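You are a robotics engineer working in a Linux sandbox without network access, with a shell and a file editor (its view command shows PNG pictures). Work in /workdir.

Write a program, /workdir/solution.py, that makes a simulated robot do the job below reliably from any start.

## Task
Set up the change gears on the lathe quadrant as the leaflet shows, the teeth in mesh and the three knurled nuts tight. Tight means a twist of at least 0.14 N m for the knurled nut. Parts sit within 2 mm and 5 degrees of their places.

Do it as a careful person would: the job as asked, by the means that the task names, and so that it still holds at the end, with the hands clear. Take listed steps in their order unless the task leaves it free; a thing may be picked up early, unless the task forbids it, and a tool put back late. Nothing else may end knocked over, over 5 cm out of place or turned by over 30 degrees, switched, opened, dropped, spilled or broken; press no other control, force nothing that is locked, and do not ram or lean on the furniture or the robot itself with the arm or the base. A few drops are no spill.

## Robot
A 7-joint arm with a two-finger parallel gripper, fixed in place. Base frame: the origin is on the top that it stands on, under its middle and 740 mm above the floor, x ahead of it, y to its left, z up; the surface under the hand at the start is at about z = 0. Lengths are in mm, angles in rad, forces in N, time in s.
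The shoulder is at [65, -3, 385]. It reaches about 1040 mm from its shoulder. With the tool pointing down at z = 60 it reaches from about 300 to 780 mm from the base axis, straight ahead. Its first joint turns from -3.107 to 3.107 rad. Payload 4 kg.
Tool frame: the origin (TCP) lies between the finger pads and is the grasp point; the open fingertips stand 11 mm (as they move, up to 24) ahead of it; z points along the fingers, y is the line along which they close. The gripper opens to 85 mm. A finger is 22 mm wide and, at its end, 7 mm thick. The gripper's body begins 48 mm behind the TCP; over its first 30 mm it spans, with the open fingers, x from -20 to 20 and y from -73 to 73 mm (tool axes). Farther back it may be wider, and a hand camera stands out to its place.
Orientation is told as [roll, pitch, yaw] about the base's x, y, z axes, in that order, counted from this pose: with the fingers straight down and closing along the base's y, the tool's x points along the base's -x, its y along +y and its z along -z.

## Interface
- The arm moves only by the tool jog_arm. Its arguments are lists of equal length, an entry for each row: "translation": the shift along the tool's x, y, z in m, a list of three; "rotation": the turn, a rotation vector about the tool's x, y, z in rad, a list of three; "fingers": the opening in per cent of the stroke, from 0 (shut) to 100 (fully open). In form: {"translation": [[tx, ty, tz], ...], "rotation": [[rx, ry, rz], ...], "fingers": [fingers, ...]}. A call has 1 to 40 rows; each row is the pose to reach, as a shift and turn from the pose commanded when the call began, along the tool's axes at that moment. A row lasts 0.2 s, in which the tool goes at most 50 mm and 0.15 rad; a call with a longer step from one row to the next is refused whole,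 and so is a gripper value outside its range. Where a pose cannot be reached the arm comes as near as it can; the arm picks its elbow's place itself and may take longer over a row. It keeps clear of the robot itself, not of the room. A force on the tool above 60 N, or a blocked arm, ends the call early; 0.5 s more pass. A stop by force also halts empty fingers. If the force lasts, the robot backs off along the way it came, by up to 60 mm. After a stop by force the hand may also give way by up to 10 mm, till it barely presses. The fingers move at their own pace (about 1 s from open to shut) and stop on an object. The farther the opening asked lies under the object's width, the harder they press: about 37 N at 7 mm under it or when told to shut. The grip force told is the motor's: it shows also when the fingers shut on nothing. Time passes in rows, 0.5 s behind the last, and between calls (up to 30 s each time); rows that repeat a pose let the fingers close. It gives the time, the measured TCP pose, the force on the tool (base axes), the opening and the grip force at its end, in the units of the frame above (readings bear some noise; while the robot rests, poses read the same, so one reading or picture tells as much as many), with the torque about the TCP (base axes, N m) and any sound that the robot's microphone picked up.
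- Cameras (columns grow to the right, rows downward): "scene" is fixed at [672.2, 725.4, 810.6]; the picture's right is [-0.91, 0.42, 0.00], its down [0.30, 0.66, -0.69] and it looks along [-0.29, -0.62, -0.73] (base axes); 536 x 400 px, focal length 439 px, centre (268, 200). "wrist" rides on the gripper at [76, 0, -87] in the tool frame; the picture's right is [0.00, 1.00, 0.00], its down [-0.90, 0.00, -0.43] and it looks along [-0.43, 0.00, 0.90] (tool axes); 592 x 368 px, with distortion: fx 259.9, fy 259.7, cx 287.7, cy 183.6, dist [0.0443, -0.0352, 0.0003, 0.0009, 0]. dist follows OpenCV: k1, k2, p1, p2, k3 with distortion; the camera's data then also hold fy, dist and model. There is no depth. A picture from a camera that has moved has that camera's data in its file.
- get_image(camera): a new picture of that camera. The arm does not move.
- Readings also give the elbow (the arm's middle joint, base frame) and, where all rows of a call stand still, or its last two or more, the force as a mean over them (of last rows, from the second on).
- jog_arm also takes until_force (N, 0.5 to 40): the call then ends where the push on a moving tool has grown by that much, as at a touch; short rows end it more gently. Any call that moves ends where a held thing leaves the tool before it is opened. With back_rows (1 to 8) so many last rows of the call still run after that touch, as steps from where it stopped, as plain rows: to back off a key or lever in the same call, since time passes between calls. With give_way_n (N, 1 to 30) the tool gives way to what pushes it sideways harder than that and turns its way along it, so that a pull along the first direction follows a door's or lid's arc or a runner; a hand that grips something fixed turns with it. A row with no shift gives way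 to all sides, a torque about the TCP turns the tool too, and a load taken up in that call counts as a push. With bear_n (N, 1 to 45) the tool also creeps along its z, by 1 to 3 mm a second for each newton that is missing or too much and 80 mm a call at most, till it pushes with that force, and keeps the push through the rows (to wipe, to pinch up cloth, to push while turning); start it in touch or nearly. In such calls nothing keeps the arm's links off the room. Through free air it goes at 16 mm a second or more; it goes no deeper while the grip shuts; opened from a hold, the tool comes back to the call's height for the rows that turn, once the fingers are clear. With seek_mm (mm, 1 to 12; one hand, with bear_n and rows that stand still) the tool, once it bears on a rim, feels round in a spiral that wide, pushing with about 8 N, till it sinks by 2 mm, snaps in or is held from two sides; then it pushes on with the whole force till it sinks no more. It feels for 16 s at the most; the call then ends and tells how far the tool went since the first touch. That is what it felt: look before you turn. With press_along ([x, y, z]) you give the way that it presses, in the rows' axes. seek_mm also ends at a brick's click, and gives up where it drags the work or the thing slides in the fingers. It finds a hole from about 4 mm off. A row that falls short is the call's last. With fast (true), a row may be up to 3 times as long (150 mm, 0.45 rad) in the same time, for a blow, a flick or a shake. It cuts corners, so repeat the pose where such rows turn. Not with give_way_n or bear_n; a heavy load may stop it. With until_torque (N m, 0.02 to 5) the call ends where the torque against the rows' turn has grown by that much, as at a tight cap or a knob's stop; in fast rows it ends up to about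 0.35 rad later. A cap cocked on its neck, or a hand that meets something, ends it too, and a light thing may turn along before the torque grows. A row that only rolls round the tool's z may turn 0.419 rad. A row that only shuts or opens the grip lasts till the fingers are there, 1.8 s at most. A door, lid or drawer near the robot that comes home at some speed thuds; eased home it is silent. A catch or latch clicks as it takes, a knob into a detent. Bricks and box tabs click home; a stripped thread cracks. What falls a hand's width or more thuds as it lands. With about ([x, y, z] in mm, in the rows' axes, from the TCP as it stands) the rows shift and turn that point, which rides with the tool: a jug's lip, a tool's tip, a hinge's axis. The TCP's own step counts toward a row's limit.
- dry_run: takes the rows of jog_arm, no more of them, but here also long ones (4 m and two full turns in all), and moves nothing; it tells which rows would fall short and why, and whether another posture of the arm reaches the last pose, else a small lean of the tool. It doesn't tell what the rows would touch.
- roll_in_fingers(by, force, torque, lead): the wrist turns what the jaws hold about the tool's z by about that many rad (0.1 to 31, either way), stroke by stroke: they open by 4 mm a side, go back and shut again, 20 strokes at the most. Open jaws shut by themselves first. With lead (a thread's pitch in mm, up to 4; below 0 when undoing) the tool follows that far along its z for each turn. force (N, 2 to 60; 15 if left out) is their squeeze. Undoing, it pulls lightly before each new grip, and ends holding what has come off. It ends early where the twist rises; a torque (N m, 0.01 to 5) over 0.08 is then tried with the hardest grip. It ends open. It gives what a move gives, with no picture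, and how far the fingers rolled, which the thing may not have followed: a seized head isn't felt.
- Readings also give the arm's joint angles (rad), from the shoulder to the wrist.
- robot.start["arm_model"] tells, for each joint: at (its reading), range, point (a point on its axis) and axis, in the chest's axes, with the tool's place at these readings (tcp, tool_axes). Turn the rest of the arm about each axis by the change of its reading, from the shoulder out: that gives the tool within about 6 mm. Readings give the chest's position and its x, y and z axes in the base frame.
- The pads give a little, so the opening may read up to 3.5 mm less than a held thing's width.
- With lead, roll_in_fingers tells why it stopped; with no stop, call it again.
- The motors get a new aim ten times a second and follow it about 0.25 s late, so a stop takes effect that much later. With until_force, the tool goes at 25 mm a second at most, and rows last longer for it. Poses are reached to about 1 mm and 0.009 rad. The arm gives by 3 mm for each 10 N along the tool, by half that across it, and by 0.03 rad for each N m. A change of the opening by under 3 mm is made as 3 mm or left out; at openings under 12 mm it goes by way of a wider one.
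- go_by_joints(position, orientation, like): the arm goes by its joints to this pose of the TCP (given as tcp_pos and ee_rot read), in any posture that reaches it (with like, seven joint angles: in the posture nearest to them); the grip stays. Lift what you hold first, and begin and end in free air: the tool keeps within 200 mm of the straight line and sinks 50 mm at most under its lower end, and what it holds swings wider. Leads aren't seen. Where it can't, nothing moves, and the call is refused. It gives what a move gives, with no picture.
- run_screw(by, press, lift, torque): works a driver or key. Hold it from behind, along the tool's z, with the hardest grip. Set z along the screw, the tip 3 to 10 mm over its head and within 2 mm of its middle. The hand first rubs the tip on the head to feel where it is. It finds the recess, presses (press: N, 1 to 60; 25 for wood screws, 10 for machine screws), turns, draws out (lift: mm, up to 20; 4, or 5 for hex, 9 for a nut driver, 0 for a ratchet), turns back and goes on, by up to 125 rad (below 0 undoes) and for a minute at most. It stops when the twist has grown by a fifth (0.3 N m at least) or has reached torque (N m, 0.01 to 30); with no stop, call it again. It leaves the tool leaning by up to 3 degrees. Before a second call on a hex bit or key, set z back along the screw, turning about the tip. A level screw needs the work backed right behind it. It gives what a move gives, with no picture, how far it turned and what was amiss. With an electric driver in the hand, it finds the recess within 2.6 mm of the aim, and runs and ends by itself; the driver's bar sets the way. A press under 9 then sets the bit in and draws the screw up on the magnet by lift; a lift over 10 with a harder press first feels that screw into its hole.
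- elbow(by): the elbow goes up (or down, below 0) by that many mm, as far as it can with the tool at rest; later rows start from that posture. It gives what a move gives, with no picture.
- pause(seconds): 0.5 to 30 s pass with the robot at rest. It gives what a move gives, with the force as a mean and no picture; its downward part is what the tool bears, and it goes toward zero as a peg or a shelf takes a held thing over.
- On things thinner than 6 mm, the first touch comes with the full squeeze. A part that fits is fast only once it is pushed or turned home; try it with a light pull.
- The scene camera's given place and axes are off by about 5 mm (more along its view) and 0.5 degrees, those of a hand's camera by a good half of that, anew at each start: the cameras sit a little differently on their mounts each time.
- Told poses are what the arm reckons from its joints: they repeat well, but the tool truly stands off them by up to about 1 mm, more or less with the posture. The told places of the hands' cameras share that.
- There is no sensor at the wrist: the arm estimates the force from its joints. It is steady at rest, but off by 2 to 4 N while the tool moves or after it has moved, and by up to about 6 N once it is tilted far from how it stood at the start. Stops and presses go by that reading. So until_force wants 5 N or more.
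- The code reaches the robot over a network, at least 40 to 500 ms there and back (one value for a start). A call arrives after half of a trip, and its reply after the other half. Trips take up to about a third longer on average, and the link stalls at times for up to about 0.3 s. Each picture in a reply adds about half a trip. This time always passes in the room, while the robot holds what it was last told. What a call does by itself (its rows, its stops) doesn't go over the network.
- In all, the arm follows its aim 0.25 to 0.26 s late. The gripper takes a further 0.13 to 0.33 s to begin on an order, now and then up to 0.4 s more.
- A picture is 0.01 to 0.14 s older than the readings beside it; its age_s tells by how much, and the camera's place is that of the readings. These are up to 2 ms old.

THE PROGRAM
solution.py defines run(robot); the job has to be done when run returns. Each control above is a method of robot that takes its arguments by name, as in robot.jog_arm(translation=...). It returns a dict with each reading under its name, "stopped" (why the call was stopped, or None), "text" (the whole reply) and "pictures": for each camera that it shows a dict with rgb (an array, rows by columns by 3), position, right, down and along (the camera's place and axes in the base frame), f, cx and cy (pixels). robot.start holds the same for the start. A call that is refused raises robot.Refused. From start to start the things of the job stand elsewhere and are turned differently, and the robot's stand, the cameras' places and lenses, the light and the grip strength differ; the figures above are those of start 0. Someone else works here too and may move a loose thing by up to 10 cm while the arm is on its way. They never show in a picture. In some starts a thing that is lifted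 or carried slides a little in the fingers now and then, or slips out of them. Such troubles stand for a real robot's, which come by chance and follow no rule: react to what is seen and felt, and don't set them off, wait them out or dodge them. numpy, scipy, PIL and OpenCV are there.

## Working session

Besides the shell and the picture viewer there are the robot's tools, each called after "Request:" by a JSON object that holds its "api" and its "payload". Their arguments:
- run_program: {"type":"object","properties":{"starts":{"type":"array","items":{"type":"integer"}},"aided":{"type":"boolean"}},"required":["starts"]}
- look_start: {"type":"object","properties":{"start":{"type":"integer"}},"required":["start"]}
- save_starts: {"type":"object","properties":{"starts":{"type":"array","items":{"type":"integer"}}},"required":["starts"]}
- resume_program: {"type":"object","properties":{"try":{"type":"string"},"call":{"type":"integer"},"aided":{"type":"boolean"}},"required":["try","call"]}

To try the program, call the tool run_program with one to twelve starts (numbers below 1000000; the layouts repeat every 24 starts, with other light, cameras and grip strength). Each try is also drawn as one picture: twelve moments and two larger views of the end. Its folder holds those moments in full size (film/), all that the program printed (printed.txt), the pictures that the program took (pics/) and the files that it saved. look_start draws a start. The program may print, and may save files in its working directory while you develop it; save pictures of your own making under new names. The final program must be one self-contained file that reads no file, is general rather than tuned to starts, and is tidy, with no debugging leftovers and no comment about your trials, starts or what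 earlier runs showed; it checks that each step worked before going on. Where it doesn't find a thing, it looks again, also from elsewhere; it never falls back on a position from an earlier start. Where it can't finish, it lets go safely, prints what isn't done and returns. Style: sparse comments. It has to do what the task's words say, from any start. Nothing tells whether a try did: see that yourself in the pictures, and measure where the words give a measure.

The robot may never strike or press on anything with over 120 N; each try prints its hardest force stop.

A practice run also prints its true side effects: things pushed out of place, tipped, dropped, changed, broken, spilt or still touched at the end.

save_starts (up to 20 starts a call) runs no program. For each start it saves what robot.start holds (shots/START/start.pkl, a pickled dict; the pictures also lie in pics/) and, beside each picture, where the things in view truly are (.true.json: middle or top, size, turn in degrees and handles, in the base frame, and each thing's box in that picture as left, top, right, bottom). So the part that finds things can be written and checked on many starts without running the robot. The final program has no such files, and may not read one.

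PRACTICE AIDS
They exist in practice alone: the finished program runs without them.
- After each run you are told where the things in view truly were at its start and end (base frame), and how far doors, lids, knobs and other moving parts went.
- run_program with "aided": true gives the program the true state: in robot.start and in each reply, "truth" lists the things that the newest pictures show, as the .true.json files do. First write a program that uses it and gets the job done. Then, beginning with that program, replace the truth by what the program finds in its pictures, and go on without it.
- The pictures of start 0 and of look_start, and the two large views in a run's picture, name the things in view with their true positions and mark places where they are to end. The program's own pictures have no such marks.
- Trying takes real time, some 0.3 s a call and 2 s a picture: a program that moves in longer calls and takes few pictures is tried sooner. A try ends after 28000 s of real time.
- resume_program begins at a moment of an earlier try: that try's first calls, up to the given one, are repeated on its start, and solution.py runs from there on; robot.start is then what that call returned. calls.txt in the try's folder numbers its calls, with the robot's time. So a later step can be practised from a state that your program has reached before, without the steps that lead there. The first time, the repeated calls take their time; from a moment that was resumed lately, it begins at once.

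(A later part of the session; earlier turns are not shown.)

```bash
cd /workdir && cat src/e_arm.py src/f_plan.py
```

```text
# ---------------------------------------------------------------- the arm

class Setback(Exception):
    """A step went wrong in a way that another try may mend."""


class Lost(Setback):
    """The part has left the fingers."""


class Unfinished(Exception):
    """The job can't go on."""


class Kinematics:
    def __init__(self, start):
        model = start["arm_model"]
        chest = Pose(np.array(start["chest position"]), np.array(start["chest axes"]).T)
        axes = np.array(model["axis"]) @ chest.axes.T
        self.axes = axes / np.linalg.norm(axes, axis=1, keepdims=True)
        self.points = chest.outer(model["point"])
        self.tool = chest @ Pose(np.array(model["tcp"]), np.array(model["tool_axes"]).T)
        self.angles, self.limits = np.array(model["at"]), np.array(model["range"])
        tool, points, _ = self.forward(np.zeros(7))
        self.shoulder = np.append(points[0, :2], points[1, 2])
        self.lengths = np.diff([points[1, 2], points[3, 2], points[5, 2], tool.at[2]])

    def forward(self, angles):
        link, points, axes = Pose(np.zeros(3)), [], []
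        turns = turned(self.axes * (angles - self.angles)[:, None])
        for point, axis, turn in zip(self.points, self.axes, turns):
            points.append(link.outer(point))
            axes.append(link.axes @ axis)
            link = link @ Pose(point - turn @ point, turn)
        return link @ self.tool, np.array(points), np.array(axes)

    def solve(self, pose):
        """Joint angles for the pose with the elbow up, or None."""
        upper, fore, hand = self.lengths
        wrist = pose.at - hand * pose.axes[:, 2] - self.shoulder
        bend = (wrist @ wrist - upper ** 2 - fore ** 2) / (2 * upper * fore)
        if not -0.79 < bend < 0.955 or np.hypot(*wrist[:2]) < 150:
            return None
        base, elbow = bearing(wrist), np.arccos(bend)
        lift = np.arctan2(np.hypot(*wrist[:2]), wrist[2]) - np.arctan2(fore * np.sin(elbow), upper + fore * bend)
        rest = (spin(base) @ nod(lift + elbow)).T @ pose.axes @ np.diag([-1.0, -1.0, 1.0])
        x, y, z = rest[:, 2]
        twist = np.arctan2(y * np.sign(x), abs(x) + 0.002 / (abs(x) + abs(y) + 0.002))
        flex = np.arctan2(x * np.cos(twist) + y * np.sin(twist), z)
        roll = bearing(((spin(twist) @ nod(flex)).T @ rest)[:, 0])
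        angles = np.array([base, lift, 0, elbow, -twist, flex, -roll])
        for _ in range(4):
            tool, points, axes = self.forward(angles)
            miss = np.append((pose.at - tool.at) / 300, Rotation.from_matrix(pose.axes @ tool.axes.T).as_rotvec())
            slopes = np.hstack([np.cross(axes, tool.at - points) / 300, axes])
            angles = angles + slopes @ np.linalg.solve(slopes.T @ slopes + 1e-4 * np.eye(6), miss)
        room = np.minimum(angles - self.limits[:, 0], self.limits[:, 1] - angles)
        return angles if np.linalg.norm(miss) < 0.01 and room.min() > 0.05 and room[6] > 0.3 else None

    def azimuth(self, point):
        return bearing(point - self.shoulder)


def box_surface(box, spacing, margin=0):
    sides = [np.linspace(low - margin, high + margin, int((high - low + 2 * margin) / spacing) + 2)
             for low, high in box]
    points = lattice(*sides)
    outer = np.ones(points.shape[:3], bool)
    outer[1:-1, 1:-1, 1:-1] = False
    return points[outer]


@functools.lru_cache(None)
def hand_points(gap):
    finger = np.vstack([box_surface(box, 7) for box in finger_boxes(gap)])
    body = [((40, 100), (-24, 24), (-125, -72)), ((0, 102), (-45, 45), (-190, -130)),
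            ((-68, 0), (-38, 38), (-145, -85)), ((-9, 9), (-61, 61), (-92, -82))]
    wrist = [48 * heading(full_turn(20)) - back * UP for back in range(75, 370, 13)]
    return np.vstack([finger, finger * [1, -1, 1], *wrist] + [box_surface(box, 13, 5) for box in body])


class Arm:
    """Moves the hand and keeps track of the pose that it was last told."""

    def __init__(self, robot):
        self.robot, self.reading = robot, robot.start
        self.kinematics = Kinematics(robot.start)
        self.aim, self.opening = self.pose, STROKE
        self.mount, self.outside_mount = np.zeros(6), np.zeros(3)

    @property
    def pose(self):
        return tool_pose(self.reading)

    @property
    def gap(self):
        return self.reading["finger_gap"]

    def look(self):
        return View(self.robot.get_image(camera="wrist")["pictures"]["wrist"], self.mount, self.pose, self.gap)

    def look_from_outside(self):
        return View(self.robot.get_image(camera="scene")["pictures"]["scene"], self.outside_mount)

    def jog(self, goal, step=25.0, rest=1, **options):
        """Goes straight to the goal; tells whether it got there without being stopped."""
        way = self.aim.inverse() @ goal
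        turn, length = Rotation.from_matrix(way.axes).as_rotvec(), np.linalg.norm(way.at)
        rows = int(np.clip(np.ceil(max(length / step, np.linalg.norm(turn) / 0.1)), 1, 40 - rest))
        shares = np.minimum(np.arange(1, rows + rest + 1) / rows, 1)
        self.reading = self.robot.jog_arm(
            translation=np.outer(shares, way.at / 1000).tolist(), rotation=np.outer(shares, turn).tolist(),
            fingers=[100 * self.opening / STROKE] * len(shares), **options)
        stopped, text = self.reading["stopped"], self.reading["text"]
        if not stopped and "reach" not in text and "bear_n" not in options:
            self.aim = goal
            return True
        if "on the row's line" in text and length > 1:
            share = np.clip(self.aim.inner(self.pose.at) @ way.at / length ** 2, 0, 1)
            self.aim = self.aim @ Pose(share * way.at, turned(share * turn))
        else:
            self.aim = self.pose
        return False

    def rise(self, by, step=25.0):
        return self.jog(self.aim.shifted(by * UP), step)

    def set_fingers(self, opening):
        self.opening = float(np.clip(opening, 0, STROKE))
        self.jog(self.aim, rest=2)

    def swing(self, goal, angles):
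        """Goes to the goal by the joints; tells whether it got there."""
        orientation = Rotation.from_matrix(goal.axes @ FINGERS_DOWN).as_euler("xyz")
        try:
            self.reading = self.robot.go_by_joints(
                position=goal.at.tolist(), orientation=orientation.tolist(), like=angles.tolist())
        except self.robot.Refused:
            return False
        there = not self.reading["stopped"] and np.linalg.norm(self.pose.at - goal.at) < 4
        self.aim = goal if there else self.pose
        return there

    def route(self, goal, clearance):
        """Waypoints to the goal whose joint paths keep `clearance` above zero, or None."""
        start = np.array(self.reading["joint angles"])
        allowed = min(0, clearance(self.pose) - 3)

        def leg(begin, pose):
            end = self.kinematics.solve(pose)
            if end is None:
                return None
            shares = np.linspace(0, 1, int(abs(end - begin).max() / 0.03) + 5)
            path = [self.kinematics.forward(begin + share * (end - begin))[0] for share in shares]
            if any(clearance(tool) < allowed for tool in path[1:]):
                return None
            places = np.array([tool.at for tool in path])
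            wide = np.linalg.norm(places - places[0] - np.outer(shares, places[-1] - places[0]), axis=1).max() > 170
            if wide or places[:, 2].min() < places[[0, -1], 2].min() - 40:
                middle = (begin + end) / 2
                return [(self.kinematics.forward(middle)[0], middle), (pose, end)]
            return [(pose, end)]

        def raised(pose, by):
            """The pose lifted, and drawn in or swung about the shoulder where the arm needs that."""
            inward = -heading(self.kinematics.azimuth(pose.at))
            choices = [pose.shifted(by * UP + draw * inward) for draw in (0, 40, -40, 100, -100)]
            shoulder, hoist = self.kinematics.shoulder, turned(np.cross(UP, inward) * by / 650)
            choices.append(Pose(shoulder + hoist @ (pose.at - shoulder), hoist @ pose.axes))
            return next((choice for choice in choices if self.kinematics.solve(choice) is not None), pose)

        lifts = (0, 50, 130, 280)
        for first, last in sorted(itertools.product(lifts, lifts), key=lambda pair: sum(pair) + 60 * all(pair)):
            stops = [raised(self.pose, first)] * bool(first) + [raised(goal, last)] * bool(last) + [goal]
            route = [(self.pose, start)]
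            for stop in stops:
                onward = leg(route[-1][1], stop)
                if onward is None:
                    break
                route += onward
            else:
                return route[1:]
        return None

    def roll(self, by, torque):
        """Screws what the fingers hold; tells how far they rolled and why they stopped."""
        self.reading = self.robot.roll_in_fingers(by=by, force=15, torque=torque, lead=PITCH * np.sign(by))
        self.aim, self.opening = self.pose, self.gap
        return abs(self.reading["fingers rolled"]), self.reading["stopped"] or ""


# ---------------------------------------------------------------- planning

def grasp_pose(part, side, lean=0.0):
    """The hand's pose with the pads' lowest corner at the part's grip height."""
    axes, tip = hand_axes(side, lean), fingertip(2 * part.kind.radius)
    at = part.pose.at - axes @ [-11 * np.clip(lean / 0.7, -1, 1), 0, tip]
    at[2] = part.pose.at[2] + part.kind.grip_height - (axes @ [-11 * np.sign(lean), 0, tip])[2]
    return Pose(at, axes)


def grip_sides(kind):
    """Angles from the key at which the pads sit well, the smallest first."""
    if kind.teeth:
        angles = wrap(full_turn(kind.teeth) + np.pi / kind.teeth - np.pi / 2)
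    else:
        angles = wrap(full_turn(36))
    if kind is BUSH:
        angles = angles[abs(np.sin(angles)) < 0.7]
    return sorted(angles, key=abs)


def righting_lean(held):
    """The hand's lean at which the held part stands upright."""
    return float(np.arctan2(held.pose.axes[0, 2], -held.pose.axes[2, 2]))


def meshing_yaw(kind, at, near, other):
    """The yaw nearest to `near` at which a gear's teeth fall into the other gear's gaps."""
    line = bearing(at - other.pose.at)
    phase = other.kind.teeth * (other.pose.yaw - line) + kind.teeth * (near - line - np.pi)
    return near + wrap(np.pi - phase) / kind.teeth


@dataclass
class Approach:
    """A straight way in to a pose, and out again."""
    pose: Pose
    back: np.ndarray
    opening: float
    held: Part

    @property
    def entry(self):
        return self.pose.shifted(self.back)


class Planner:
    """Finds poses that the arm can reach without touching anything."""

    def __init__(self, kinematics, terrain):
        self.kinematics, self.terrain = kinematics, terrain
        self.barred = []

    def is_open(self, pose):
        return not any(pose.near(other, 12, 0.2) for other in self.barred) and self.kinematics.solve(pose) is not None

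    def room(self, pose, gap, held=None):
        """How far the hand and what it holds stay above a safe height for travel."""
        points = hand_points(round(gap))
        if held is not None:
            points = np.vstack([points, held.points])
        return self.terrain.clearance(pose.outer(points), self.terrain.roomy)

    def approach(self, pose, held, spare):
        width = 2 * held.kind.radius
        gaps = round(width), round(min(width + spare, STROKE))
        hand = pose.outer(np.vstack([hand_points(gap) for gap in gaps]))
        if self.terrain.clearance(hand, self.terrain.tight) < 0.5 or not self.is_open(pose):
            return None
        for way in (UP, pose.axes[:, 2] / pose.axes[2, 2]):
            moving = hand if way is UP else np.vstack([hand, pose.outer(held.points)])
            for hover in (42, 58, 75, 100, 140):
                entry = pose.shifted(hover * way)
                if all(self.room(entry, gap, held) > 0 for gap in gaps):
                    if self.is_open(entry) and all(
                            self.terrain.clearance(moving + lift * way, self.terrain.tight) > 0.5
                            for lift in range(8, hover, 8)):
                        return Approach(pose, hover * way, gaps[1], held)
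                    break
        return None

    def grasp(self, part, side, lean=0.0):
        pose = grasp_pose(part, side, lean)
        held = Part(part.kind, pose.inverse() @ part.pose)
        return self.approach(pose, held, 16) or self.approach(pose, held, 8)

    def direct_grasp(self, part, goal):
        """An upright grasp with which the part can go straight onto its stud."""
        if part.kind is NUT:
            part = Part(NUT, Pose(part.pose.at, spin(self.kinematics.azimuth(part.pose.at))))
        for offset in grip_sides(part.kind):
            if abs(offset) > 1.0 and part.kind is not NUT:
                break
            approach = self.grasp(part, part.pose.yaw + offset)
            if approach and (part.kind is NUT or all(
                    self.approach(goal.spun(turn) @ approach.held.pose.inverse(), approach.held, 9)
                    for turn in (-0.15, 0.15))):
                return approach
        return None

    def staging_grasp(self, part, goal):
        """Any grasp with which the part can be moved to a better place."""
        azimuth = self.kinematics.azimuth(part.pose.at)
        sides = grip_sides(part.kind) + list(full_turn(90) * (not part.kind.teeth))
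        leans = np.radians([0, 12, -12, 24, -24, 35, -35, -45, 43, 50, 56, 62])
        choices = [(abs(lean) + 0.1 * abs(wrap(part.pose.yaw + offset - azimuth))
                    + 2 * (part.kind is BUSH and abs(np.sin(offset)) > 0.7), part.pose.yaw + offset, lean)
                   for offset in set(sides) for lean in leans]
        for _, side, lean in sorted(choices):
            approach = self.grasp(part, side, lean)
            if approach and self.put_down(approach.held, goal):
                return approach
        return None

    def rescue_grasp(self, part):
        """A grasp across the rim of a part that lies askew or on the quadrant."""
        kind, axis = part.kind, part.pose.axes[:, 2]
        azimuth = self.kinematics.azimuth(part.middle)
        flipped = part.pose @ Pose(kind.height * UP, np.diag([1.0, -1.0, -1.0]))
        spots = (19, 2) if kind is BUSH else (kind.height / 2,)
        choices = []
        for side, lean in itertools.product(full_turn(24), np.radians([0, 15, -15, 30, -30, 42, -42, 55])):
            axes = hand_axes(side, lean)
            skew = axes[:, 1] @ axis
            if abs(skew) > 0.13 + 0.4 * abs(axis[2]):
                continue
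            axes = shortest_turn(axes[:, 1], unit(axes[:, 1] - skew * axis)) @ axes
            body = flipped if kind is not BUSH and axes[:, 2] @ axis > 0 else part.pose
            needed = righting_lean(Part(kind, Pose(np.zeros(3), axes.T @ body.axes)))
            effort = (0.6 * abs(lean) + 2 * abs(axes[2, 1]) + 2 * max(0, needed - 0.9, -0.6 - needed)
                      + 0.1 * abs(wrap(side - azimuth)))
            for spot, aside, depth in itertools.product(spots, (0, 4, -4, 8, -8), (9, 6, 3.5, 1.5)):
                pose = Pose(body.outer(spot * UP) - axes @ [aside, 0, fingertip(2 * kind.radius) - depth], axes)
                cost = effort + (aside / 9) ** 2 + (2 / depth) ** 2 + 0.5 * (spot < 5)
                choices.append((cost, pose, Part(kind, pose.inverse() @ body, askew=True)))
        for _, pose, held in sorted(choices, key=lambda choice: choice[0]):
            for spare in (16, 8):
                approach = self.approach(pose, held, spare + 2 * (kind.reach - kind.radius))
                if approach:
                    return approach
        return None

    def put_down(self, held, goal):
        """A way to stand the held part on a free spot from which it can be fitted, or as upright as can be."""
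        lean = righting_lean(held)
        leans = sorted({np.clip(lean, *limits) for limits in ((-0.8, 1.1), (-0.6, 0.95), (-0.4, 0.75))},
                       key=lambda other: abs(other - lean))
        for lean, radius in itertools.product(leans, (70, 50)):
            for spot in self.terrain.free_spots(radius)[:60]:
                for turn in (0, 0.5, -0.5, 1.2, -1.2, 2.4, -2.4):
                    axes = hand_axes(self.kinematics.azimuth(spot) + turn, lean)
                    lowest = min((held.points @ axes[2]).min(),
                                 (hand_points(round(2 * held.kind.radius)) @ axes[2]).min() - 1)
                    pose = Pose((spot - axes @ held.middle) * [1, 1, 0] - lowest * UP, axes)
                    approach = self.approach(pose, held, 12)
                    part = Part(held.kind, Pose(spot, spin((pose @ held.pose).yaw)))
                    if approach and (held.askew or self.direct_grasp(part, goal)):
                        return approach
        return None

    def vantages(self, target, height, aside):
        """Poses from which the wrist camera looks down on the target from about that far aside, the best first."""
        azimuth = self.kinematics.azimuth(target)
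        slants = [np.zeros(3)] + [far * heading(azimuth + angle) for far in (35, 75) for angle in full_turn(8)]
        choices = itertools.product(slants, (0, 40, 90, 160), (0.44, 0.25, 0.7, 0.9),
                                    (0, 0.7, -0.7, 1.5, -1.5, 2.5, -2.5))

        def cost(choice):
            slant, rise, lean, turn = choice
            return 1.5 * abs(np.linalg.norm(slant) - aside) + rise + 60 * abs(lean - 0.44) + 12 * abs(turn)

        for slant, rise, lean, turn in sorted(choices, key=cost):
            axes, eye = hand_axes(azimuth + turn, lean), target + slant + (height + rise) * UP
            right, down, along = (target - eye) @ axes @ CAMERA_AXES
            pose = Pose(eye - axes @ CAMERA_AT, axes)
            if (np.hypot(right, down) < 0.45 * along and self.kinematics.solve(pose) is not None
                    and self.room(pose, STROKE) > 0):
                yield pose
```

```bash
cd /workdir && cat src/g_job.py
```

```text
# ---------------------------------------------------------------- the job

class Job:
    def __init__(self, robot):
        self.arm = Arm(robot)
        self.quadrant = self.terrain = self.planner = None
        self.key_heading = 0.0
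        self.loose, self.rejected, self.fitted, self.keys = [], [], {}, {}
        self.references = []
        self.held = None
        self.any_fell = False

    # ------------------------------------------------------------ getting about

    def redraw(self, without=None, trim=0):
        parts = [part for part in self.loose if part is not without]
        self.terrain.draw(self.quadrant, parts + list(self.fitted.values()), trim)

    def go(self, goal):
        """Goes to the goal through free air; tells whether it got there."""
        route = self.arm.route(goal, lambda pose: self.planner.room(pose, self.arm.gap, self.held))
        arrived = bool(route) and all(self.arm.swing(*waypoint) for waypoint in route)
        self.check_hold()
        return arrived

    def travel(self, goal):
        for _ in range(2):
            if self.go(goal):
                return
            self.arm.rise(np.clip(260 - self.arm.pose.at[2], 0, 60))
            self.check_hold()
        self.planner.barred.append(goal)
        raise Setback("found no way there")

    def check_hold(self):
        if self.held is not None and (self.arm.gap < 2 * self.held.kind.radius - 5
                                      or "left the tool" in (self.arm.reading["stopped"] or "")):
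            kind, self.held, self.any_fell = self.held.kind, None, True
            raise Lost(f"the {kind.name} isn't in the fingers")

    def open_hand(self):
        if self.arm.gap < STROKE - 3 or self.arm.opening < STROKE:
            self.arm.set_fingers(STROKE)

    def look_at(self, target, height, aside=0.0, other_than=()):
        """A picture from above the target, which also updates the map; None if it can't be had."""
        self.open_hand()
        poses = (pose for pose in self.planner.vantages(target, height, aside) if all(
            np.hypot(*(pose.outer(CAMERA_AT) - view.camera.at)[:2]) > 60 for view in other_than))
        if any(map(self.go, itertools.islice(poses, 8))):
            return self.take_in(self.arm.look())
        return None

    def take_in(self, view):
        """Brings the map and the list of loose parts up to date with a picture."""
        self.terrain.learn(view)
        found = [part for part in spot_parts(view, self.quadrant)
                 if not any(other.kind is part.kind and other.pose.near(part.pose, 12) for other in self.rejected)]
        for part in list(self.loose):
            twins = [other for other in found if other.pose.near(part.pose, 16 + 4 * max(other.blur, part.blur))]
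            tone, seen = view.look(part.pose.outer(face_points(part.kind)))
            sharper = seen.all() and view.pixel_size(part.pose.at) < 1.4 * part.blur
            if twins and not sharper:
                found = [other for other in found if other not in twins]
            elif twins or (seen.all() and is_bench(tone).mean() > 0.7):
                self.loose.remove(part)
            elif sharper:
                part.score /= 2
        self.loose += found
        self.redraw()
        return view

    # ------------------------------------------------------------ finding things

    def adopt(self, quadrant):
        self.quadrant, self.terrain = quadrant, Terrain(quadrant)
        self.planner = Planner(self.arm.kinematics, self.terrain)
        self.redraw()

    def find_quadrant(self):
        outside = self.arm.look_from_outside()
        rough = spot_quadrant(outside)
        shoulder = self.arm.kinematics.shoulder * [1, 1, 0]
        start = self.arm.kinematics.azimuth(self.arm.pose.at)
        places = [] if rough is None else [rough.at]
        for place in places + [shoulder + 480 * heading(start + turn) for turn in (0, 0.7, -0.7, 1.4, -1.4)]:
            pose = Pose(place + 440 * UP, hand_axes(self.arm.kinematics.azimuth(place), 0.44))
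            pose = pose.shifted(-pose.axes @ CAMERA_AT)
            lowest = min(self.arm.pose.at[2] - 30, 285)
            route = self.arm.route(pose, lambda tool: tool.at[2] - lowest)
            if route and all(self.arm.swing(*waypoint) for waypoint in route):
                view = self.arm.look()
                quadrant = spot_quadrant(view)
                if quadrant is not None:
                    self.adopt(fit_quadrant(view, quadrant, [5, 5, 0.08], (4, 3, 2, 2)))
                    if rough is not None and np.linalg.norm(rough.at - self.quadrant.at) < 60:
                        outside.mount += self.quadrant.at - rough.at
                        self.take_in(outside)
                    self.take_in(view)
                    return
        raise Unfinished("the quadrant wasn't found")

    def survey(self, places, height):
        for x, y in places:
            self.look_at(self.quadrant.outer([x, y, 0]), height)

    def calibrate_camera(self):
        azimuth = self.arm.kinematics.azimuth(self.quadrant.at)
        for height in (105, 130, 90):
            views = [self.arm.look() for side in azimuth + np.array([-1.5, 0, 1.5])
                     if self.go(Pose(self.quadrant.at - 12 * heading(side) + height * UP, hand_axes(side)))]
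            if len(views) < 2:
                continue
            quadrant, fit = calibrate(views, self.quadrant)
            if fit > 0.5:
                self.quadrant = quadrant
                self.key_heading = quadrant.yaw + np.pi * (np.cos(quadrant.yaw - azimuth) < 0)
                return
            self.arm.mount[:] = 0
        raise Unfinished("the quadrant couldn't be measured")

    def forget(self, kind, pose):
        """Takes the loose parts of this kind near the pose off the list, and returns them."""
        near = [part for part in self.loose if part.kind is kind and part.pose.near(pose, 25)]
        self.loose = [part for part in self.loose if part not in near]
        return near

    def examine(self, candidate, aside):
        """The part that a close look finds where the candidate was spotted, or None."""
        kind, view = candidate.kind, self.look_at(candidate.pose.at, 175, aside)
        part = (self.forget(kind, candidate.pose) + [candidate])[0]
        if view is not None:
            pose, match, _ = measure(view, kind, part.pose.at, 14)
            if match > (0.46 if kind is BUSH else 0.33):
                return Part(kind, pose, 2.0, view.pixel_size(pose.at))
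            if self.any_fell and new_thing(kind, view, None, part.pose.outer(face_points(kind))).mean() > 0.35:
                views = [view]
                for _ in range(2):
                    views += filter(None, [self.look_at(part.pose.at, 175, 75, views)])
                self.forget(kind, part.pose)
                pose, fit = locate(kind, [(view, None) for view in views], part.middle, on_bench=True)
                if fit > 0.68 and len(views) > 1:
                    return Part(kind, pose, 2.0, view.pixel_size(pose.at), askew=True)
        self.rejected.append(part)
        return None

    def find(self, kind):
        """A loose part of this kind, measured from close by."""
        for wider in range(3):
            if wider:
                self.rejected = self.rejected if wider == 1 else []
                self.take_in(self.arm.look_from_outside())
                self.survey([(-260, 40), (-200, -170), (60, -150), (340, -120), (340, 130), (40, 110)],
                            200 + 50 * wider)
            for _ in range(6):
                likely = [part for part in self.loose if part.kind is kind and part.score > (0.25 if wider else 0.45)]
                if not likely:
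                    break
                part = self.examine(max(likely, key=lambda part: (
                    part.score - np.linalg.norm(part.pose.at - self.quadrant.at) / 1500)), 35 * wider)
                if part is not None:
                    self.loose.append(part)
                    return part
        raise Unfinished(f"no {kind.name} was found")

    # ------------------------------------------------------------ picking up and putting down

    def plan_grasp(self, part, goal):
        """An approach to the part, and whether that grip suits the stud."""
        self.redraw(without=part)
        approach = None if part.askew else self.planner.direct_grasp(part, goal)
        if approach:
            return approach, True
        for trim in (0, 4, 8, 12):
            self.redraw(part, trim)
            approach = self.planner.rescue_grasp(part) if part.askew else self.planner.staging_grasp(part, goal)
            if approach:
                return approach, False
        self.loose.remove(part)
        self.rejected.append(part)
        raise Setback(f"the {part.kind.name} can't be reached")

    def line_up(self, part, goal):
        """Brings the open hand in front of the part; returns the approach and whether it suits the stud."""
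        for _ in range(4):
            approach, direct = self.plan_grasp(part, goal)
            self.travel(approach.entry)
            if part.askew:
                return approach, direct
            view, planned = self.arm.look(), part.pose
            pose, match, clarity = measure(view, part.kind, planned.at, 7)
            if match < 0.3:
                self.take_in(view)
                raise Setback(f"the {part.kind.name} isn't where it was")
            agrees = part.kind is not NUT and clarity > 0.25 and abs(wrap(pose.yaw - planned.yaw)) < 0.2
            part.pose = pose if agrees else Pose(pose.at, planned.axes)
            if part.kind is BUSH and direct and not agrees:
                # A key that isn't seen from here is on the far side.
                part.pose = pose if clarity > 0.25 else Pose(pose.at, spin(bearing(pose.at - view.camera.at)))
            elif pose.near(planned, 3.5):
                approach.pose = part.pose @ approach.held.pose.inverse()
                return approach, direct
        raise Setback(f"the {part.kind.name} couldn't be measured")

    def take(self, approach):
        arm, kind = self.arm, approach.held.kind
        arm.opening = approach.opening
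        arm.jog(approach.entry, rest=2)
        if arm.jog(approach.pose, step=5, until_force=9) or arm.pose.near(approach.pose, 3):
            arm.set_fingers(0)
            if 2 * kind.radius - 5 < arm.gap < 2 * kind.reach + 6:
                self.held = approach.held
                self.held.pose = arm.pose.inverse() @ approach.pose @ self.held.pose
                self.held.pose.at[1] -= self.held.middle[1]
                return
            arm.set_fingers(approach.opening)
        self.planner.barred.append(approach.pose)
        arm.jog(approach.entry, step=10)
        raise Lost(f"the fingers didn't get the {kind.name}")

    def way_out(self, part):
        """The level shift that frees a part from under the fitted ones."""
        shift = np.zeros(3)
        for other in self.fitted.values():
            if part.middle[2] < other.pose.at[2]:
                under = part.points[part.points[:, 2] < other.pose.at[2] + 3] + shift - other.pose.at
                overlap = other.kind.reach + 2 - np.hypot(*under[:, :2].T).min()
                shift += max(overlap, 0) * unit((part.middle - other.pose.at) * [1, 1, 0])
        return shift

    def pick(self, part, goal):
        """Takes the part up; tells whether it is held fit for its stud."""
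        approach, direct = self.line_up(part, goal)
        self.loose.remove(part)
        self.take(approach)
        shift = self.way_out(part)
        if shift.any():
            self.arm.jog(self.arm.aim.shifted(shift + UP), step=4, until_force=15)
            self.check_hold()
        self.arm.jog(approach.entry.shifted(shift), step=12, **{"until_force": 25} if part.askew else {})
        self.check_hold()
        return direct

    def release(self, spare, back):
        self.held = None
        self.arm.set_fingers(self.arm.gap + spare)
        self.arm.jog(self.arm.aim.shifted(back), step=15)

    def put_down(self, goal):
        for _ in range(3):
            approach = self.planner.put_down(self.held, goal)
            if approach is not None and self.go(approach.entry):
                break
            self.planner.barred += [approach.entry] if approach else []
            self.arm.rise(np.clip(260 - self.arm.pose.at[2], 0, 60))
            self.check_hold()
        else:
            raise Unfinished(f"there is no place to put the {self.held.kind.name} down")
        self.arm.jog(approach.pose.shifted(-1.5 * UP), step=4, until_force=7)
        self.check_hold()
        place = self.arm.pose.outer(self.held.middle) * [1, 1, 0]
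        self.loose.append(Part(self.held.kind, Pose(place), 3.0))
        self.rejected = [part for part in self.rejected if not part.pose.near(Pose(place), 40)]
        self.release(14, approach.back)
        self.redraw()

    # ------------------------------------------------------------ fitting

    def held_height(self):
        return (self.arm.pose @ self.held.pose).at[2]

    def bring(self, at, z, yaw, **options):
        """Moves the held part upright to this place."""
        self.arm.jog(Pose(np.append(at[:2], z), spin(yaw)) @ self.held.pose.inverse(), **options)
        self.check_hold()

    def slide_down(self, at, z, yaw, keyed):
        """Lowers the held part to z, feeling for the way where it catches; returns its place and yaw."""
        slack = 1.5 if self.held.kind is NUT else 3.5
        for turn in (0, 0.08, -0.08, 0.16, -0.16, 0.25, -0.25) if keyed else (0, 0):
            if turn:
                self.bring(at, self.held_height() + 2, yaw + turn, step=2, rest=0)
            self.bring(at, z - 2, yaw + turn, step=3, until_force=12)
            if self.held_height() > max(52.5, z + slack) and not turn:
                self.arm.jog(self.arm.aim, rest=2, bear_n=10, seek_mm=2.5)
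                self.check_hold()
                at = (self.arm.pose @ self.held.pose).at
                self.bring(at, z - 2, yaw, step=3, until_force=12)
            if self.held_height() < z + slack:
                return at, yaw + turn
        self.bring(at, ABOVE_STUDS, yaw, step=6)
        raise Setback(f"the {self.held.kind.name} doesn't go onto its stud")

    def goal(self, step, quadrant=None):
        kind, stud, seat = step
        at = (quadrant or self.quadrant).outer([*STUDS[stud], seat])
        yaw = self.key_heading if kind in (BUSH, NUT) else self.keys[stud]
        if kind is BROWN:
            yaw = meshing_yaw(BROWN, at, yaw, self.fitted["middle", UPPER_SEAT])
        if kind is NUT and self.held is not None:
            yaw = self.arm.kinematics.azimuth(at) - self.held.pose.inverse().yaw
        return Pose(at, spin(yaw))

    def insert(self, step):
        kind, stud, seat = step
        self.travel(self.goal(step).shifted((ABOVE_STUDS - seat) * UP) @ self.held.pose.inverse())
        view = self.arm.look()
        self.held.pose = fit_in_hand(view, kind, self.held.pose)
        if kind is NUT and abs(self.held.middle[0]) + 20 * abs(righting_lean(self.held)) > 2:
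            raise Setback("the knurled nut has slid in the fingers")
        view.mask(view.tool.outer(self.held.points), 6)
        goal = self.goal(step, refit_quadrant(view, self.quadrant))
        at, yaw = goal.at, goal.yaw
        self.bring(at, 71, yaw, step=5)
        if kind is NUT:
            self.slide_down(at, THREAD_START, yaw, keyed=False)
            self.tighten()
            return
        if seat == LOWER_SEAT and stud != "middle":
            at, yaw = self.slide_down(at, UPPER_SEAT + 4, yaw, keyed=True)
            yaw = self.turn_into_mesh(at, yaw, stud)
        at, self.keys[stud] = self.slide_down(at, seat, yaw, keyed=kind is not BUSH)
        self.bring(at, self.held_height(), self.keys[stud], rest=0)
        self.release(9, (ABOVE_STUDS + 8 - seat - kind.grip_height) * UP)

    def turn_into_mesh(self, at, yaw, stud):
        """Turns the bush by the held part, so that the gear it is to carry will meet the middle one's gaps."""
        middle = self.fitted["middle", LOWER_SEAT]
        if stud == "left":
            wanted = meshing_yaw(STEEL, at, yaw, middle)
        else:
            wanted = meshing_yaw(BROWN, at, yaw, Part(BRASS, Pose(middle.pose.at, spin(self.keys["middle"]))))
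        for angle in (wanted + KEY_PLAY * np.sign(wanted - yaw), wanted):
            self.bring(at, UPPER_SEAT + 3, angle)
        return wanted

    def tighten(self):
        """Screws the held nut down until it twice refuses to turn further."""
        self.held, rolled, stops = None, 0.0, 0
        while stops < 2 and rolled < 55:
            turn, why = self.arm.roll(15.7, NUT_TORQUE)
            rolled += max(turn, 1)
            stops = stops + 1 if "twist" in why and (turn < 0.3 or not stops) else int("twist" in why)
        self.tight = stops == 2
        self.arm.rise(32, step=15)

    # ------------------------------------------------------------ checking

    def look_around(self):
        self.open_hand()
        views = []
        for place, lean in STATIONS:
            axes = hand_axes(self.key_heading, lean)
            self.travel(Pose(self.quadrant.at + spin(self.key_heading) @ place - axes @ CAMERA_AT, axes))
            views.append(self.arm.look())
        return views

    def note_keys(self, view):
        """Updates how the keys and the uppermost gears are turned."""
        quadrant = refit_quadrant(view, self.quadrant)
        for stud, (x, y) in STUDS.items():
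            seat = max((seat for place, seat in self.fitted if place == stud), default=NUT_SEAT)
            if seat == NUT_SEAT:
                continue
            part = self.fitted[stud, seat]
            if seat < UPPER_SEAT:
                bush = Pose(quadrant.outer([x, y, BUSH_SEAT]), spin(self.keys.setdefault(stud, self.key_heading)))
                bare_from = 4.0 if part.kind is BUSH else 16.0
                for angles, least in ((np.radians(np.arange(-30, 30.1, 0.5)), 0.18), (full_turn(180), 0.12)):
                    turn, clarity = key_turn(view, bush, angles, bare_from)
                    if clarity > least:
                        self.keys[stud] += wrap(turn)
                        break
            yaw = self.keys[stud]
            if part.kind.teeth:
                yaw += tooth_turn(view, part.kind, Pose(quadrant.outer([x, y, seat]), spin(yaw)))[0]
            part.pose = Pose(part.pose.at, spin(yaw))

    def inspect(self, step):
        """Notes the step's part as fitted if it sits in its place; returns it if it lies elsewhere on the quadrant."""
        kind, stud, seat = step
        views = self.look_around()
        pairs = list(zip(views, self.references))
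        seats = [Pose(refit_quadrant(view, self.quadrant).outer([*STUDS[stud], seat])) for view in views]
        lift, match = height_above_seat(views, kind, seats)
        there = np.mean([new_thing(kind, *pair, seats[0].shifted(lift * UP).outer(face_points(kind))) for pair in pairs])
        if there > 0.4 and match > 0.2 and lift < 2.5:
            self.fitted[stud, seat] = Part(kind, Pose(self.quadrant.outer([*STUDS[stud], seat])))
        else:
            centre = spot_stray(kind, pairs, self.quadrant)
            if centre is not None:
                pose, fit = locate(kind, pairs, centre, on_bench=False)
                if fit > 0.35 and (pose.tilt > 0.15 or pose.at[2] > 4):
                    self.loose.append(Part(kind, pose, 2.0, askew=True))
                    return self.loose[-1]
                self.forget(kind, pose)
                self.loose.append(Part(kind, Pose(centre * [1, 1, 0]), 3.0 * (fit > 0.35)))
        self.references = views
        self.note_keys(views[0])
        self.redraw()
        return None

    def fit_part(self, step):
        kind, stud, seat = step
        self.planner.barred, unsure = [], False
        for _ in range(14):
            try:
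                stray = self.inspect(step) if unsure else None
                if (stud, seat) in self.fitted:
                    return
                unsure = stray is not None
                if self.pick(stray or self.find(kind), self.goal(step)):
                    self.insert(step)
                    unsure = True
                else:
                    self.put_down(self.goal(step))
            except Setback as setback:
                print(f"{setback}; trying again")
                unsure = self.recover(step, setback) or unsure
        raise Unfinished(f"the {kind.name} wouldn't go on")

    def recover(self, step, setback):
        """Empties the hand after a setback; tells whether the part may have fallen."""
        if self.held is not None:
            try:
                self.put_down(self.goal(step))
                return False
            except Lost as loss:
                setback = loss
        if isinstance(setback, Lost):
            self.arm.set_fingers(2 * step[0].reach + 9)
            self.arm.rise(max(0, 125 - self.arm.pose.at[2]), step=12)
            self.rejected = [part for part in self.rejected if not part.pose.near(self.arm.pose, 250)]
            self.look_at(self.arm.pose.at * [1, 1, 0], 300)
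        return isinstance(setback, Lost)

    def run(self):
        self.find_quadrant()
        self.survey([(-230, 30), (300, 30)], 440)
        self.calibrate_camera()
        self.references = self.look_around()
        for step in STEPS:
            self.fit_part(step)
        self.arm.rise(80)


def run(robot):
    Job(robot).run()
```

```bash
cd /workdir && cat src/z_debug.py; for f in h_*.py src/h_*.py; do [ -f $f ] && echo "== $f" && cat $f; done; cat dv.py ed.py ev.sh log.sh
```

```text
# ---- debug
import pickle, time, inspect as _inspect
np.set_printoptions(precision=2, suppress=True, linewidth=200)
LOG = []
_print = print


def print(*a, **k):
    with open('log.txt', 'a') as f:
        _print(*a, **k, file=f)
    s = ' '.join(map(str, a))
    if not s.startswith((' ', 'STEP', 'CALIB')):
        _print(f"#{JOB[0].arm.robot.n}", s)


_t0 = time.time()


def _wrap(cls, name, after):
    inner = getattr(cls, name)

    def outer(self, *a, **k):
        result = inner(self, *a, **k)
        after(self, result, *a, **k)
        return result
    setattr(cls, name, outer)


class Spy:
    def __init__(self, robot):
        self.robot, self.start, self.Refused, self.n, self.last = robot, robot.start, robot.Refused, 0, robot.start

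    def __getattr__(self, name):
        def call(**k):
            try:
                r = getattr(self.robot, name)(**k)
            except self.Refused as e:
                print('   REFUSED', name, e)
                raise
            self.n += 1
            self.last = r
            if name != 'get_image':
                ex = [l[:110] for l in r['text'].split('\n') if l.split(':')[0] not in ('t', 'tcp_pos', 'ee_rot', 'force', 'wrist_torque', 'finger_gap', 'finger_force', 'joint angles', 'elbow', 'chest position', 'chest axes', 'mean force') and 'joints allow' not in l and not l.startswith('truth')]
                who = '<'.join(f.function for f in _inspect.stack()[2:6] if f.function not in ('outer', '<genexpr>', 'run', 'fit_part'))
                print(f"  #{self.n} {r['t']:.0f}s {name[:4]} {who} {np.array(r['tcp_pos'])} f{np.array(r['force'])} g{r['finger_gap']}", *ex)
            return r
        return call


def _looked(arm, view):
    view.truth = arm.robot.last.get('truth', [])
    job = JOB[0]
    stack = [f.function for f in _inspect.stack()[2:7]]
    pic = {k: v for k, v in view.picture.items() if k != 'rgb'}
    LOG.append(dict(n=arm.robot.n, pic=pic, png=cv2.imencode('.png', view.picture['rgb'])[1], tool=None if view.tool is None else (view.tool.at, view.tool.axes), gap=view.gap,
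                    mount=arm.mount.copy(), truth=view.truth, stack=stack, quadrant=None if job.quadrant is None else (job.quadrant.at, job.quadrant.axes),
                    held=None if job.held is None else (job.held.kind.name, job.held.pose.at.copy(), job.held.pose.axes.copy()),
                    fitted={k: (p.kind.name, p.pose.at, p.pose.axes) for k, p in job.fitted.items()}, keys=dict(job.keys), step=getattr(job, 'now', None)))
    with open('views.pkl', 'ab') as f:
        pickle.dump(LOG.pop(), f)


_wrap(Arm, 'look', _looked)
_wrap(Arm, 'look_from_outside', _looked)
_wrap(Job, 'calibrate_camera', lambda job, _: print('CALIB', job.quadrant.at, np.degrees(job.quadrant.yaw), job.arm.mount[:3], job.arm.mount[3:] * 1000))
_fit = Job.fit_part


def _fit_part(job, step):
    job.now = (step[0].name, *step[1:])
    print('STEP', job.now, round(time.time() - _t0))
    _fit(job, step)


Job.fit_part = _fit_part
_measure = measure


def measure(view, kind, guess, span):
    r = _measure(view, kind, guess, span)
    near = [t for t in getattr(view, 'truth', []) if t['name'] == kind.name and np.hypot(*(np.array(t['centre'][:2]) - guess[:2])) < 20]
    print('   measure', kind.name, r[0].at, round(np.degrees(r[0].yaw), 1), round(r[1], 2), round(r[2], 2),
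          *[(r[0].at[:2] - t['centre'][:2], round(np.degrees(wrap(r[0].yaw - np.radians(t['yaw']))), 1)) for t in near])
    return r


def _spy(name, show):
    inner = globals()[name]

    def outer(*a, **k):
        t0 = time.process_time()
        r = inner(*a, **k)
        print('   ' + name, show(r, *a), f'{time.process_time() - t0:.1f}s')
        return r
    globals()[name] = outer


def _located(r, kind, pairs, *a):
    c = r[0].outer(kind.height / 2 * UP)
    t = min([t for v, _ in pairs for t in v.truth if t['name'] == kind.name], key=lambda t: np.linalg.norm(t['centre'] - c), default=None)
    return f"{kind.name} q{JOB[0].quadrant.inner(c)} tilt {np.degrees(r[0].tilt):.0f} fit {r[1]:.2f}" + (f" true d{c - t['centre']} tilt {t.get('tilt')}" if t else '')


_spy('locate', _located)
_spy('height_above_seat', lambda r, *a: np.array(r))
_spy('spot_stray', lambda r, k, p, q: r is not None and q.inner(r))
_spy('fit_in_hand', lambda r, v, k, h: f"{r.outer(k.height / 2 * UP) - h.outer(k.height / 2 * UP)} {np.degrees(Rotation.from_matrix(r.axes @ h.axes.T).as_rotvec())}")


def _inspected(job, _, step):
    T = job.arm.robot.last.get('truth', [])
    for (stud, seat), p in job.fitted.items():
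        t = [t for t in T if t['name'] == p.kind.name and np.hypot(*(np.array(t['centre'][:2]) - p.pose.at[:2])) < 9]
        if t and seat == max(s for q, s in job.fitted if q == stud) and (seat < 55 or stud == step[1]):
            print('   on', stud, p.kind.name, 'dz', round(t[0]['foot_top_z'][0] - seat, 1), 'yaw err', round(np.degrees(wrap(p.pose.yaw - np.radians(t[0]['yaw']))), 1), 'key-part', round(np.degrees(wrap(job.keys[stud] - p.pose.yaw)), 1))


_wrap(Job, 'inspect', _inspected)
JOB = []


def run(robot):
    JOB.append(Job(Spy(robot)))
    exec(HOOK, globals())
    JOB[0].run()


== h_drop.py
def _t(self):
    self.release(9, 32*UP); self.tight = True
Job.tighten = _t
_h = height_above_seat
def height_above_seat(views, kind, seats):
    l, m = _h(views, kind, seats)
    return (l - 7 if kind is NUT else l), m
_ins = Job.insert
_done = set()
def _insert(self, step):
    if step in _done: return _ins(self, step)
    _done.add(step)
    rng = np.random.default_rng(int(abs(self.quadrant.at[0]) * 100) + len(_done))
    p = self.quadrant.outer([rng.uniform(-85, 85), rng.uniform(-48, 48), rng.uniform(80, 100)])
    yaw = self.arm.kinematics.azimuth(p) - self.held.pose.inverse().yaw
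    self.travel(Pose(p, spin(yaw)) @ self.held.pose.inverse())
    print('   DROP at', self.quadrant.inner(p))
    self.arm.set_fingers(self.arm.gap + 10)
    kind, self.held, self.any_fell = self.held.kind, None, True
    raise Lost(f"the {kind.name} isn't in the fingers (test)")
Job.insert = _insert
== h_dry.py
def _r(self):
    a=self.arm; rb=a.robot.robot
    print(a.pose.at,np.degrees(a.pose.yaw),a.pose.axes,a.reading['joint angles'])
    a.set_fingers(30)
    part=Part(BUSH,Pose(np.array([142.,66,0])))
    for side in (180,200,215,235,150,120,90,270,0,20,40):
      for lean in (20,35,50,62):
        ln=np.radians(lean)*(-1 if side<60 else 1)
        g=grasp_pose(part,np.radians(side),ln)
        if a.kinematics.solve(g) is None: continue
        ps=[g.shifted(-g.axes[:,2]*d) for d in (150,100,60,30,0)]
        w=[a.aim.inverse()@p for p in ps]
        r=rb.dry_run(translation=[list(x.at/1000) for x in w],rotation=[list(Rotation.from_matrix(x.axes).as_rotvec()) for x in w],fingers=[35]*len(w))
        print(side,lean,r['text'][:330].replace('\n',' | '))
Job.run=_r
== h_nonut.py
def _t(self):
    self.release(9, 32*UP); self.tight = True
Job.tighten = _t
_h = height_above_seat
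def height_above_seat(views, kind, seats):
    l, m = _h(views, kind, seats)
    return (l - 7 if kind is NUT else l), m
from core import *
import pickle
np.set_printoptions(precision=2,suppress=True,linewidth=200)
M4=np.array([-0.18,3.2,1.0,0.0003,0.0039,-0.0024])
def old(run,i,mount=M4):
    r=pickle.load(open(f'runs/{run}/shot{i}.pkl','rb')); return View(r['pictures']['wrist'],mount,tool_pose(r['state']),r['state']['finger_gap'])
def rect(v,pose,z,h,n=440):
    g=np.linspace(-h,h,n); P=lattice(-g,-g,[z])[:,:,0]
    return np.uint8(np.clip(resample(v.rgb,v.project(pose.outer(P)),cv2.INTER_CUBIC),0,255))[:,:,::-1].copy()
def crop(v,p,h,n=440,marks=()):
    c=v.project(np.array(p,float)); r=h/v.pixel_size(np.array(p,float)); g=np.linspace(-r,r,n)
    px=np.stack(np.meshgrid(g+c[0],g+c[1]),-1)
    im=np.uint8(np.clip(resample(v.rgb,px,cv2.INTER_CUBIC),0,255))[:,:,::-1].copy()
    for P,col in marks:
        for u in (v.project(P)-c+r)*(n-1)/(2*r): cv2.circle(im,(int(round(u[0])),int(round(u[1]))),1,col,-1)
    return im
def sheet(ims,cols,fn='v/a.png'):
    ims=list(ims)
    while len(ims)%cols: ims.append(ims[0]*0)
    cv2.imwrite(fn,np.vstack([np.hstack(ims[i:i+cols]) for i in range(0,len(ims),cols)]))
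def label(im,t,y=14):
    cv2.putText(im,t,(3,y),0,.45,(0,0,0),3); cv2.putText(im,t,(3,y),0,.45,(255,255,255),1); return im
import glob
KN={k.name:k for k in KINDS}
def views(pat,want=lambda r:True,final=True):
    for f in sorted(glob.glob(f'runs/{pat}*/views.pkl')):
        R=[]
        with open(f,'rb') as h:
            while True:
                try: R.append(pickle.load(h))
                except EOFError: break
        for r in R:
            r['run']=f.split('/')[1]; r['who']=[s for s in r['stack'] if s not in ('outer','take_in','look_at','<listcomp>','look_around')][0]
            if not want(r): continue
            pic=dict(r['pic'],rgb=cv2.imdecode(r['png'],1)); L=R[-1]
            v=View(pic,np.zeros(3)) if r['tool'] is None else View(pic,(L if final else r)['mount'].copy(),Pose(*r['tool']),r['gap'])
            v.r=r; v.truth=r['truth']; v.q=Pose(*L['quadrant']); yield v
def tpose(t):
    return Pose(np.array([*t['centre'][:2],t['foot_top_z'][0]],float),spin(np.radians(t['yaw'])))
def sub(f,a,b):
    f='/workdir/src/'+f; s=open(f).read(); assert s.count(a)==1,(f,s.count(a),a); open(f,'w').write(s.replace(a,b))
def between(f,a,b,new):
    f='/workdir/src/'+f; s=open(f).read(); i=s.index(a); j=s.index(b,i+1) if b else len(s); open(f,'w').write(s[:i]+new+s[j:])
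#!/bin/sh
# ev.sh run pattern before after
sed -e 's/<_fit_part//; s/np.float64//; s/array//; s/the force on the tool changed.*/FORCE/; s/; the commanded pose.*//' runs/$1*/log.txt | grep -E -B$3 -A$4 "$2" | cut -c1-170
#!/bin/sh
sed -e 's/<_fit_part//; s/np.float64//; s/array//; s/the force on the tool changed.*/FORCE/' runs/$1*/${2:-log.txt} | grep -v -E "set_fingers|rise<|jog_ release" | cut -c1-200
```

Request:
{"api": "run_program", "payload": {"starts": [2], "aided": true}}

```text
start 2: the program crashed; ended at 1904 s after 776 calls; force stops 0; side effects: cg nut0 is still touched; picture: runs/013_start2/film.png
truly, at the start (base frame, mm): keyed bush middle [649.0, 410.0, 14.0], turned 40.0 degrees; keyed bush middle [361.0, 130.0, 14.0], turned -46.0 degrees; keyed bush middle [435.0, 324.0, 14.0], turned 155.0 degrees; bright steel gear middle [231.0, 317.0, 6.0], turned -159.0 degrees; black iron gear middle [567.0, 112.0, 6.0], turned -47.0 degrees; yellow brass gear middle [219.0, 230.0, 6.0], turned 20.0 degrees; brown fiber gear middle [420.0, 36.0, 6.0], turned 159.0 degrees; red spacing collar middle [562.0, 265.0, 6.0], turned -110.0 degrees; red spacing collar middle [561.0, 402.0, 6.0], turned -45.0 degrees; knurled nut middle [619.0, 299.0, 8.0], turned -79.0 degrees; knurled nut middle [475.0, 410.0, 8.0], turned -13.0 degrees; knurled nut middle [688.0, 231.0, 8.0], turned -37.0 degrees
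truly, at the end (base frame, mm): keyed bush middle [435.0, 250.0, 40.0], turned 0.0 degrees; bright steel gear middle [383.0, 239.0, 36.0], turned 1.0 degrees; black iron gear middle [435.0, 250.0, 36.0], turned 2.0 degrees; yellow brass gear middle [435.0, 250.0, 48.0], turned -1.0 degrees; brown fiber gear middle [482.0, 234.0, 48.0], turned -4.0 degrees; red spacing collar middle [384.0, 239.0, 48.0], turned 0.0 degrees; knurled nut middle [440.0, 359.0, 241.0], turned -12.0 degrees; knurled nut middle [384.0, 239.0, 70.0], turned 13.0 degrees; knurled nut middle [688.0, 231.0, 8.0], turned -37.0 degrees; change gear leaflet middle [427.0, 577.0, 133.0], turned 0.0 degrees
#30 the keyed bush isn't in the fingers (test); trying again
#77 the keyed bush isn't in the fingers (test); trying again
#88 the keyed bush can't be reached; trying again
#94 the keyed bush can't be reached; trying again
#100 the keyed bush can't be reached; trying again
#106 the keyed bush can't be reached; trying again
#118 the keyed bush isn't in the fingers; trying again
#204 the keyed bush isn't in the fingers; trying again
#226 the keyed bush isn't in the fingers (test); trying again
#295 the black iron gear isn't in the fingers (test); trying again
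#356 the bright steel gear isn't in the fingers (test); trying again
#367 the bright steel gear can't be reached; trying again
#373 the bright steel gear can't be reached; trying again
#379 the bright steel gear can't be reached; trying again
#392 the fingers didn't get the bright steel gear; trying again
#443 the red spacing collar isn't in the fingers (test); trying again
#492 the yellow brass gear isn't in the fingers (test); trying again
#537 the brown fiber gear isn't in the fingers (test); trying again
#555 the fingers didn't get the brown fiber gear; trying again
#618 the red spacing collar isn't in the fingers (test); trying again
#665 the knurled nut isn't in the fingers (test); trying again
#683 the fingers didn't get the knurled nut; trying again
#701 the fingers didn't get the knurled nut; trying again
#745 the knurled nut isn't in the fingers (test); trying again
Traceback (most recent call last):
  File "solution.py", line 1748, in run
    JOB[0].run()
    ~~~~~~~~~~^^
  File "solution.py", line 1616, in run
    self.fit_part(step)
    ~~~~~~~~~~~~~^^^^^^
  File "solution.py", line 1695, in _fit_part
    _fit(job, step)
    ~~~~^^^^^^^^^^^
  File "solution.py", line 1589, in fit_part
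    self.put_down(self.goal(step))
    ~~~~~~~~~~~~~^^^^^^^^^^^^^^^^^
  File "solution.py", line 1431, in put_down
    raise Unfinished(f"there is no place to put the {self.held.kind.name} down")
<run_path>.Unfinished: there is no place to put the knurled nut down
```

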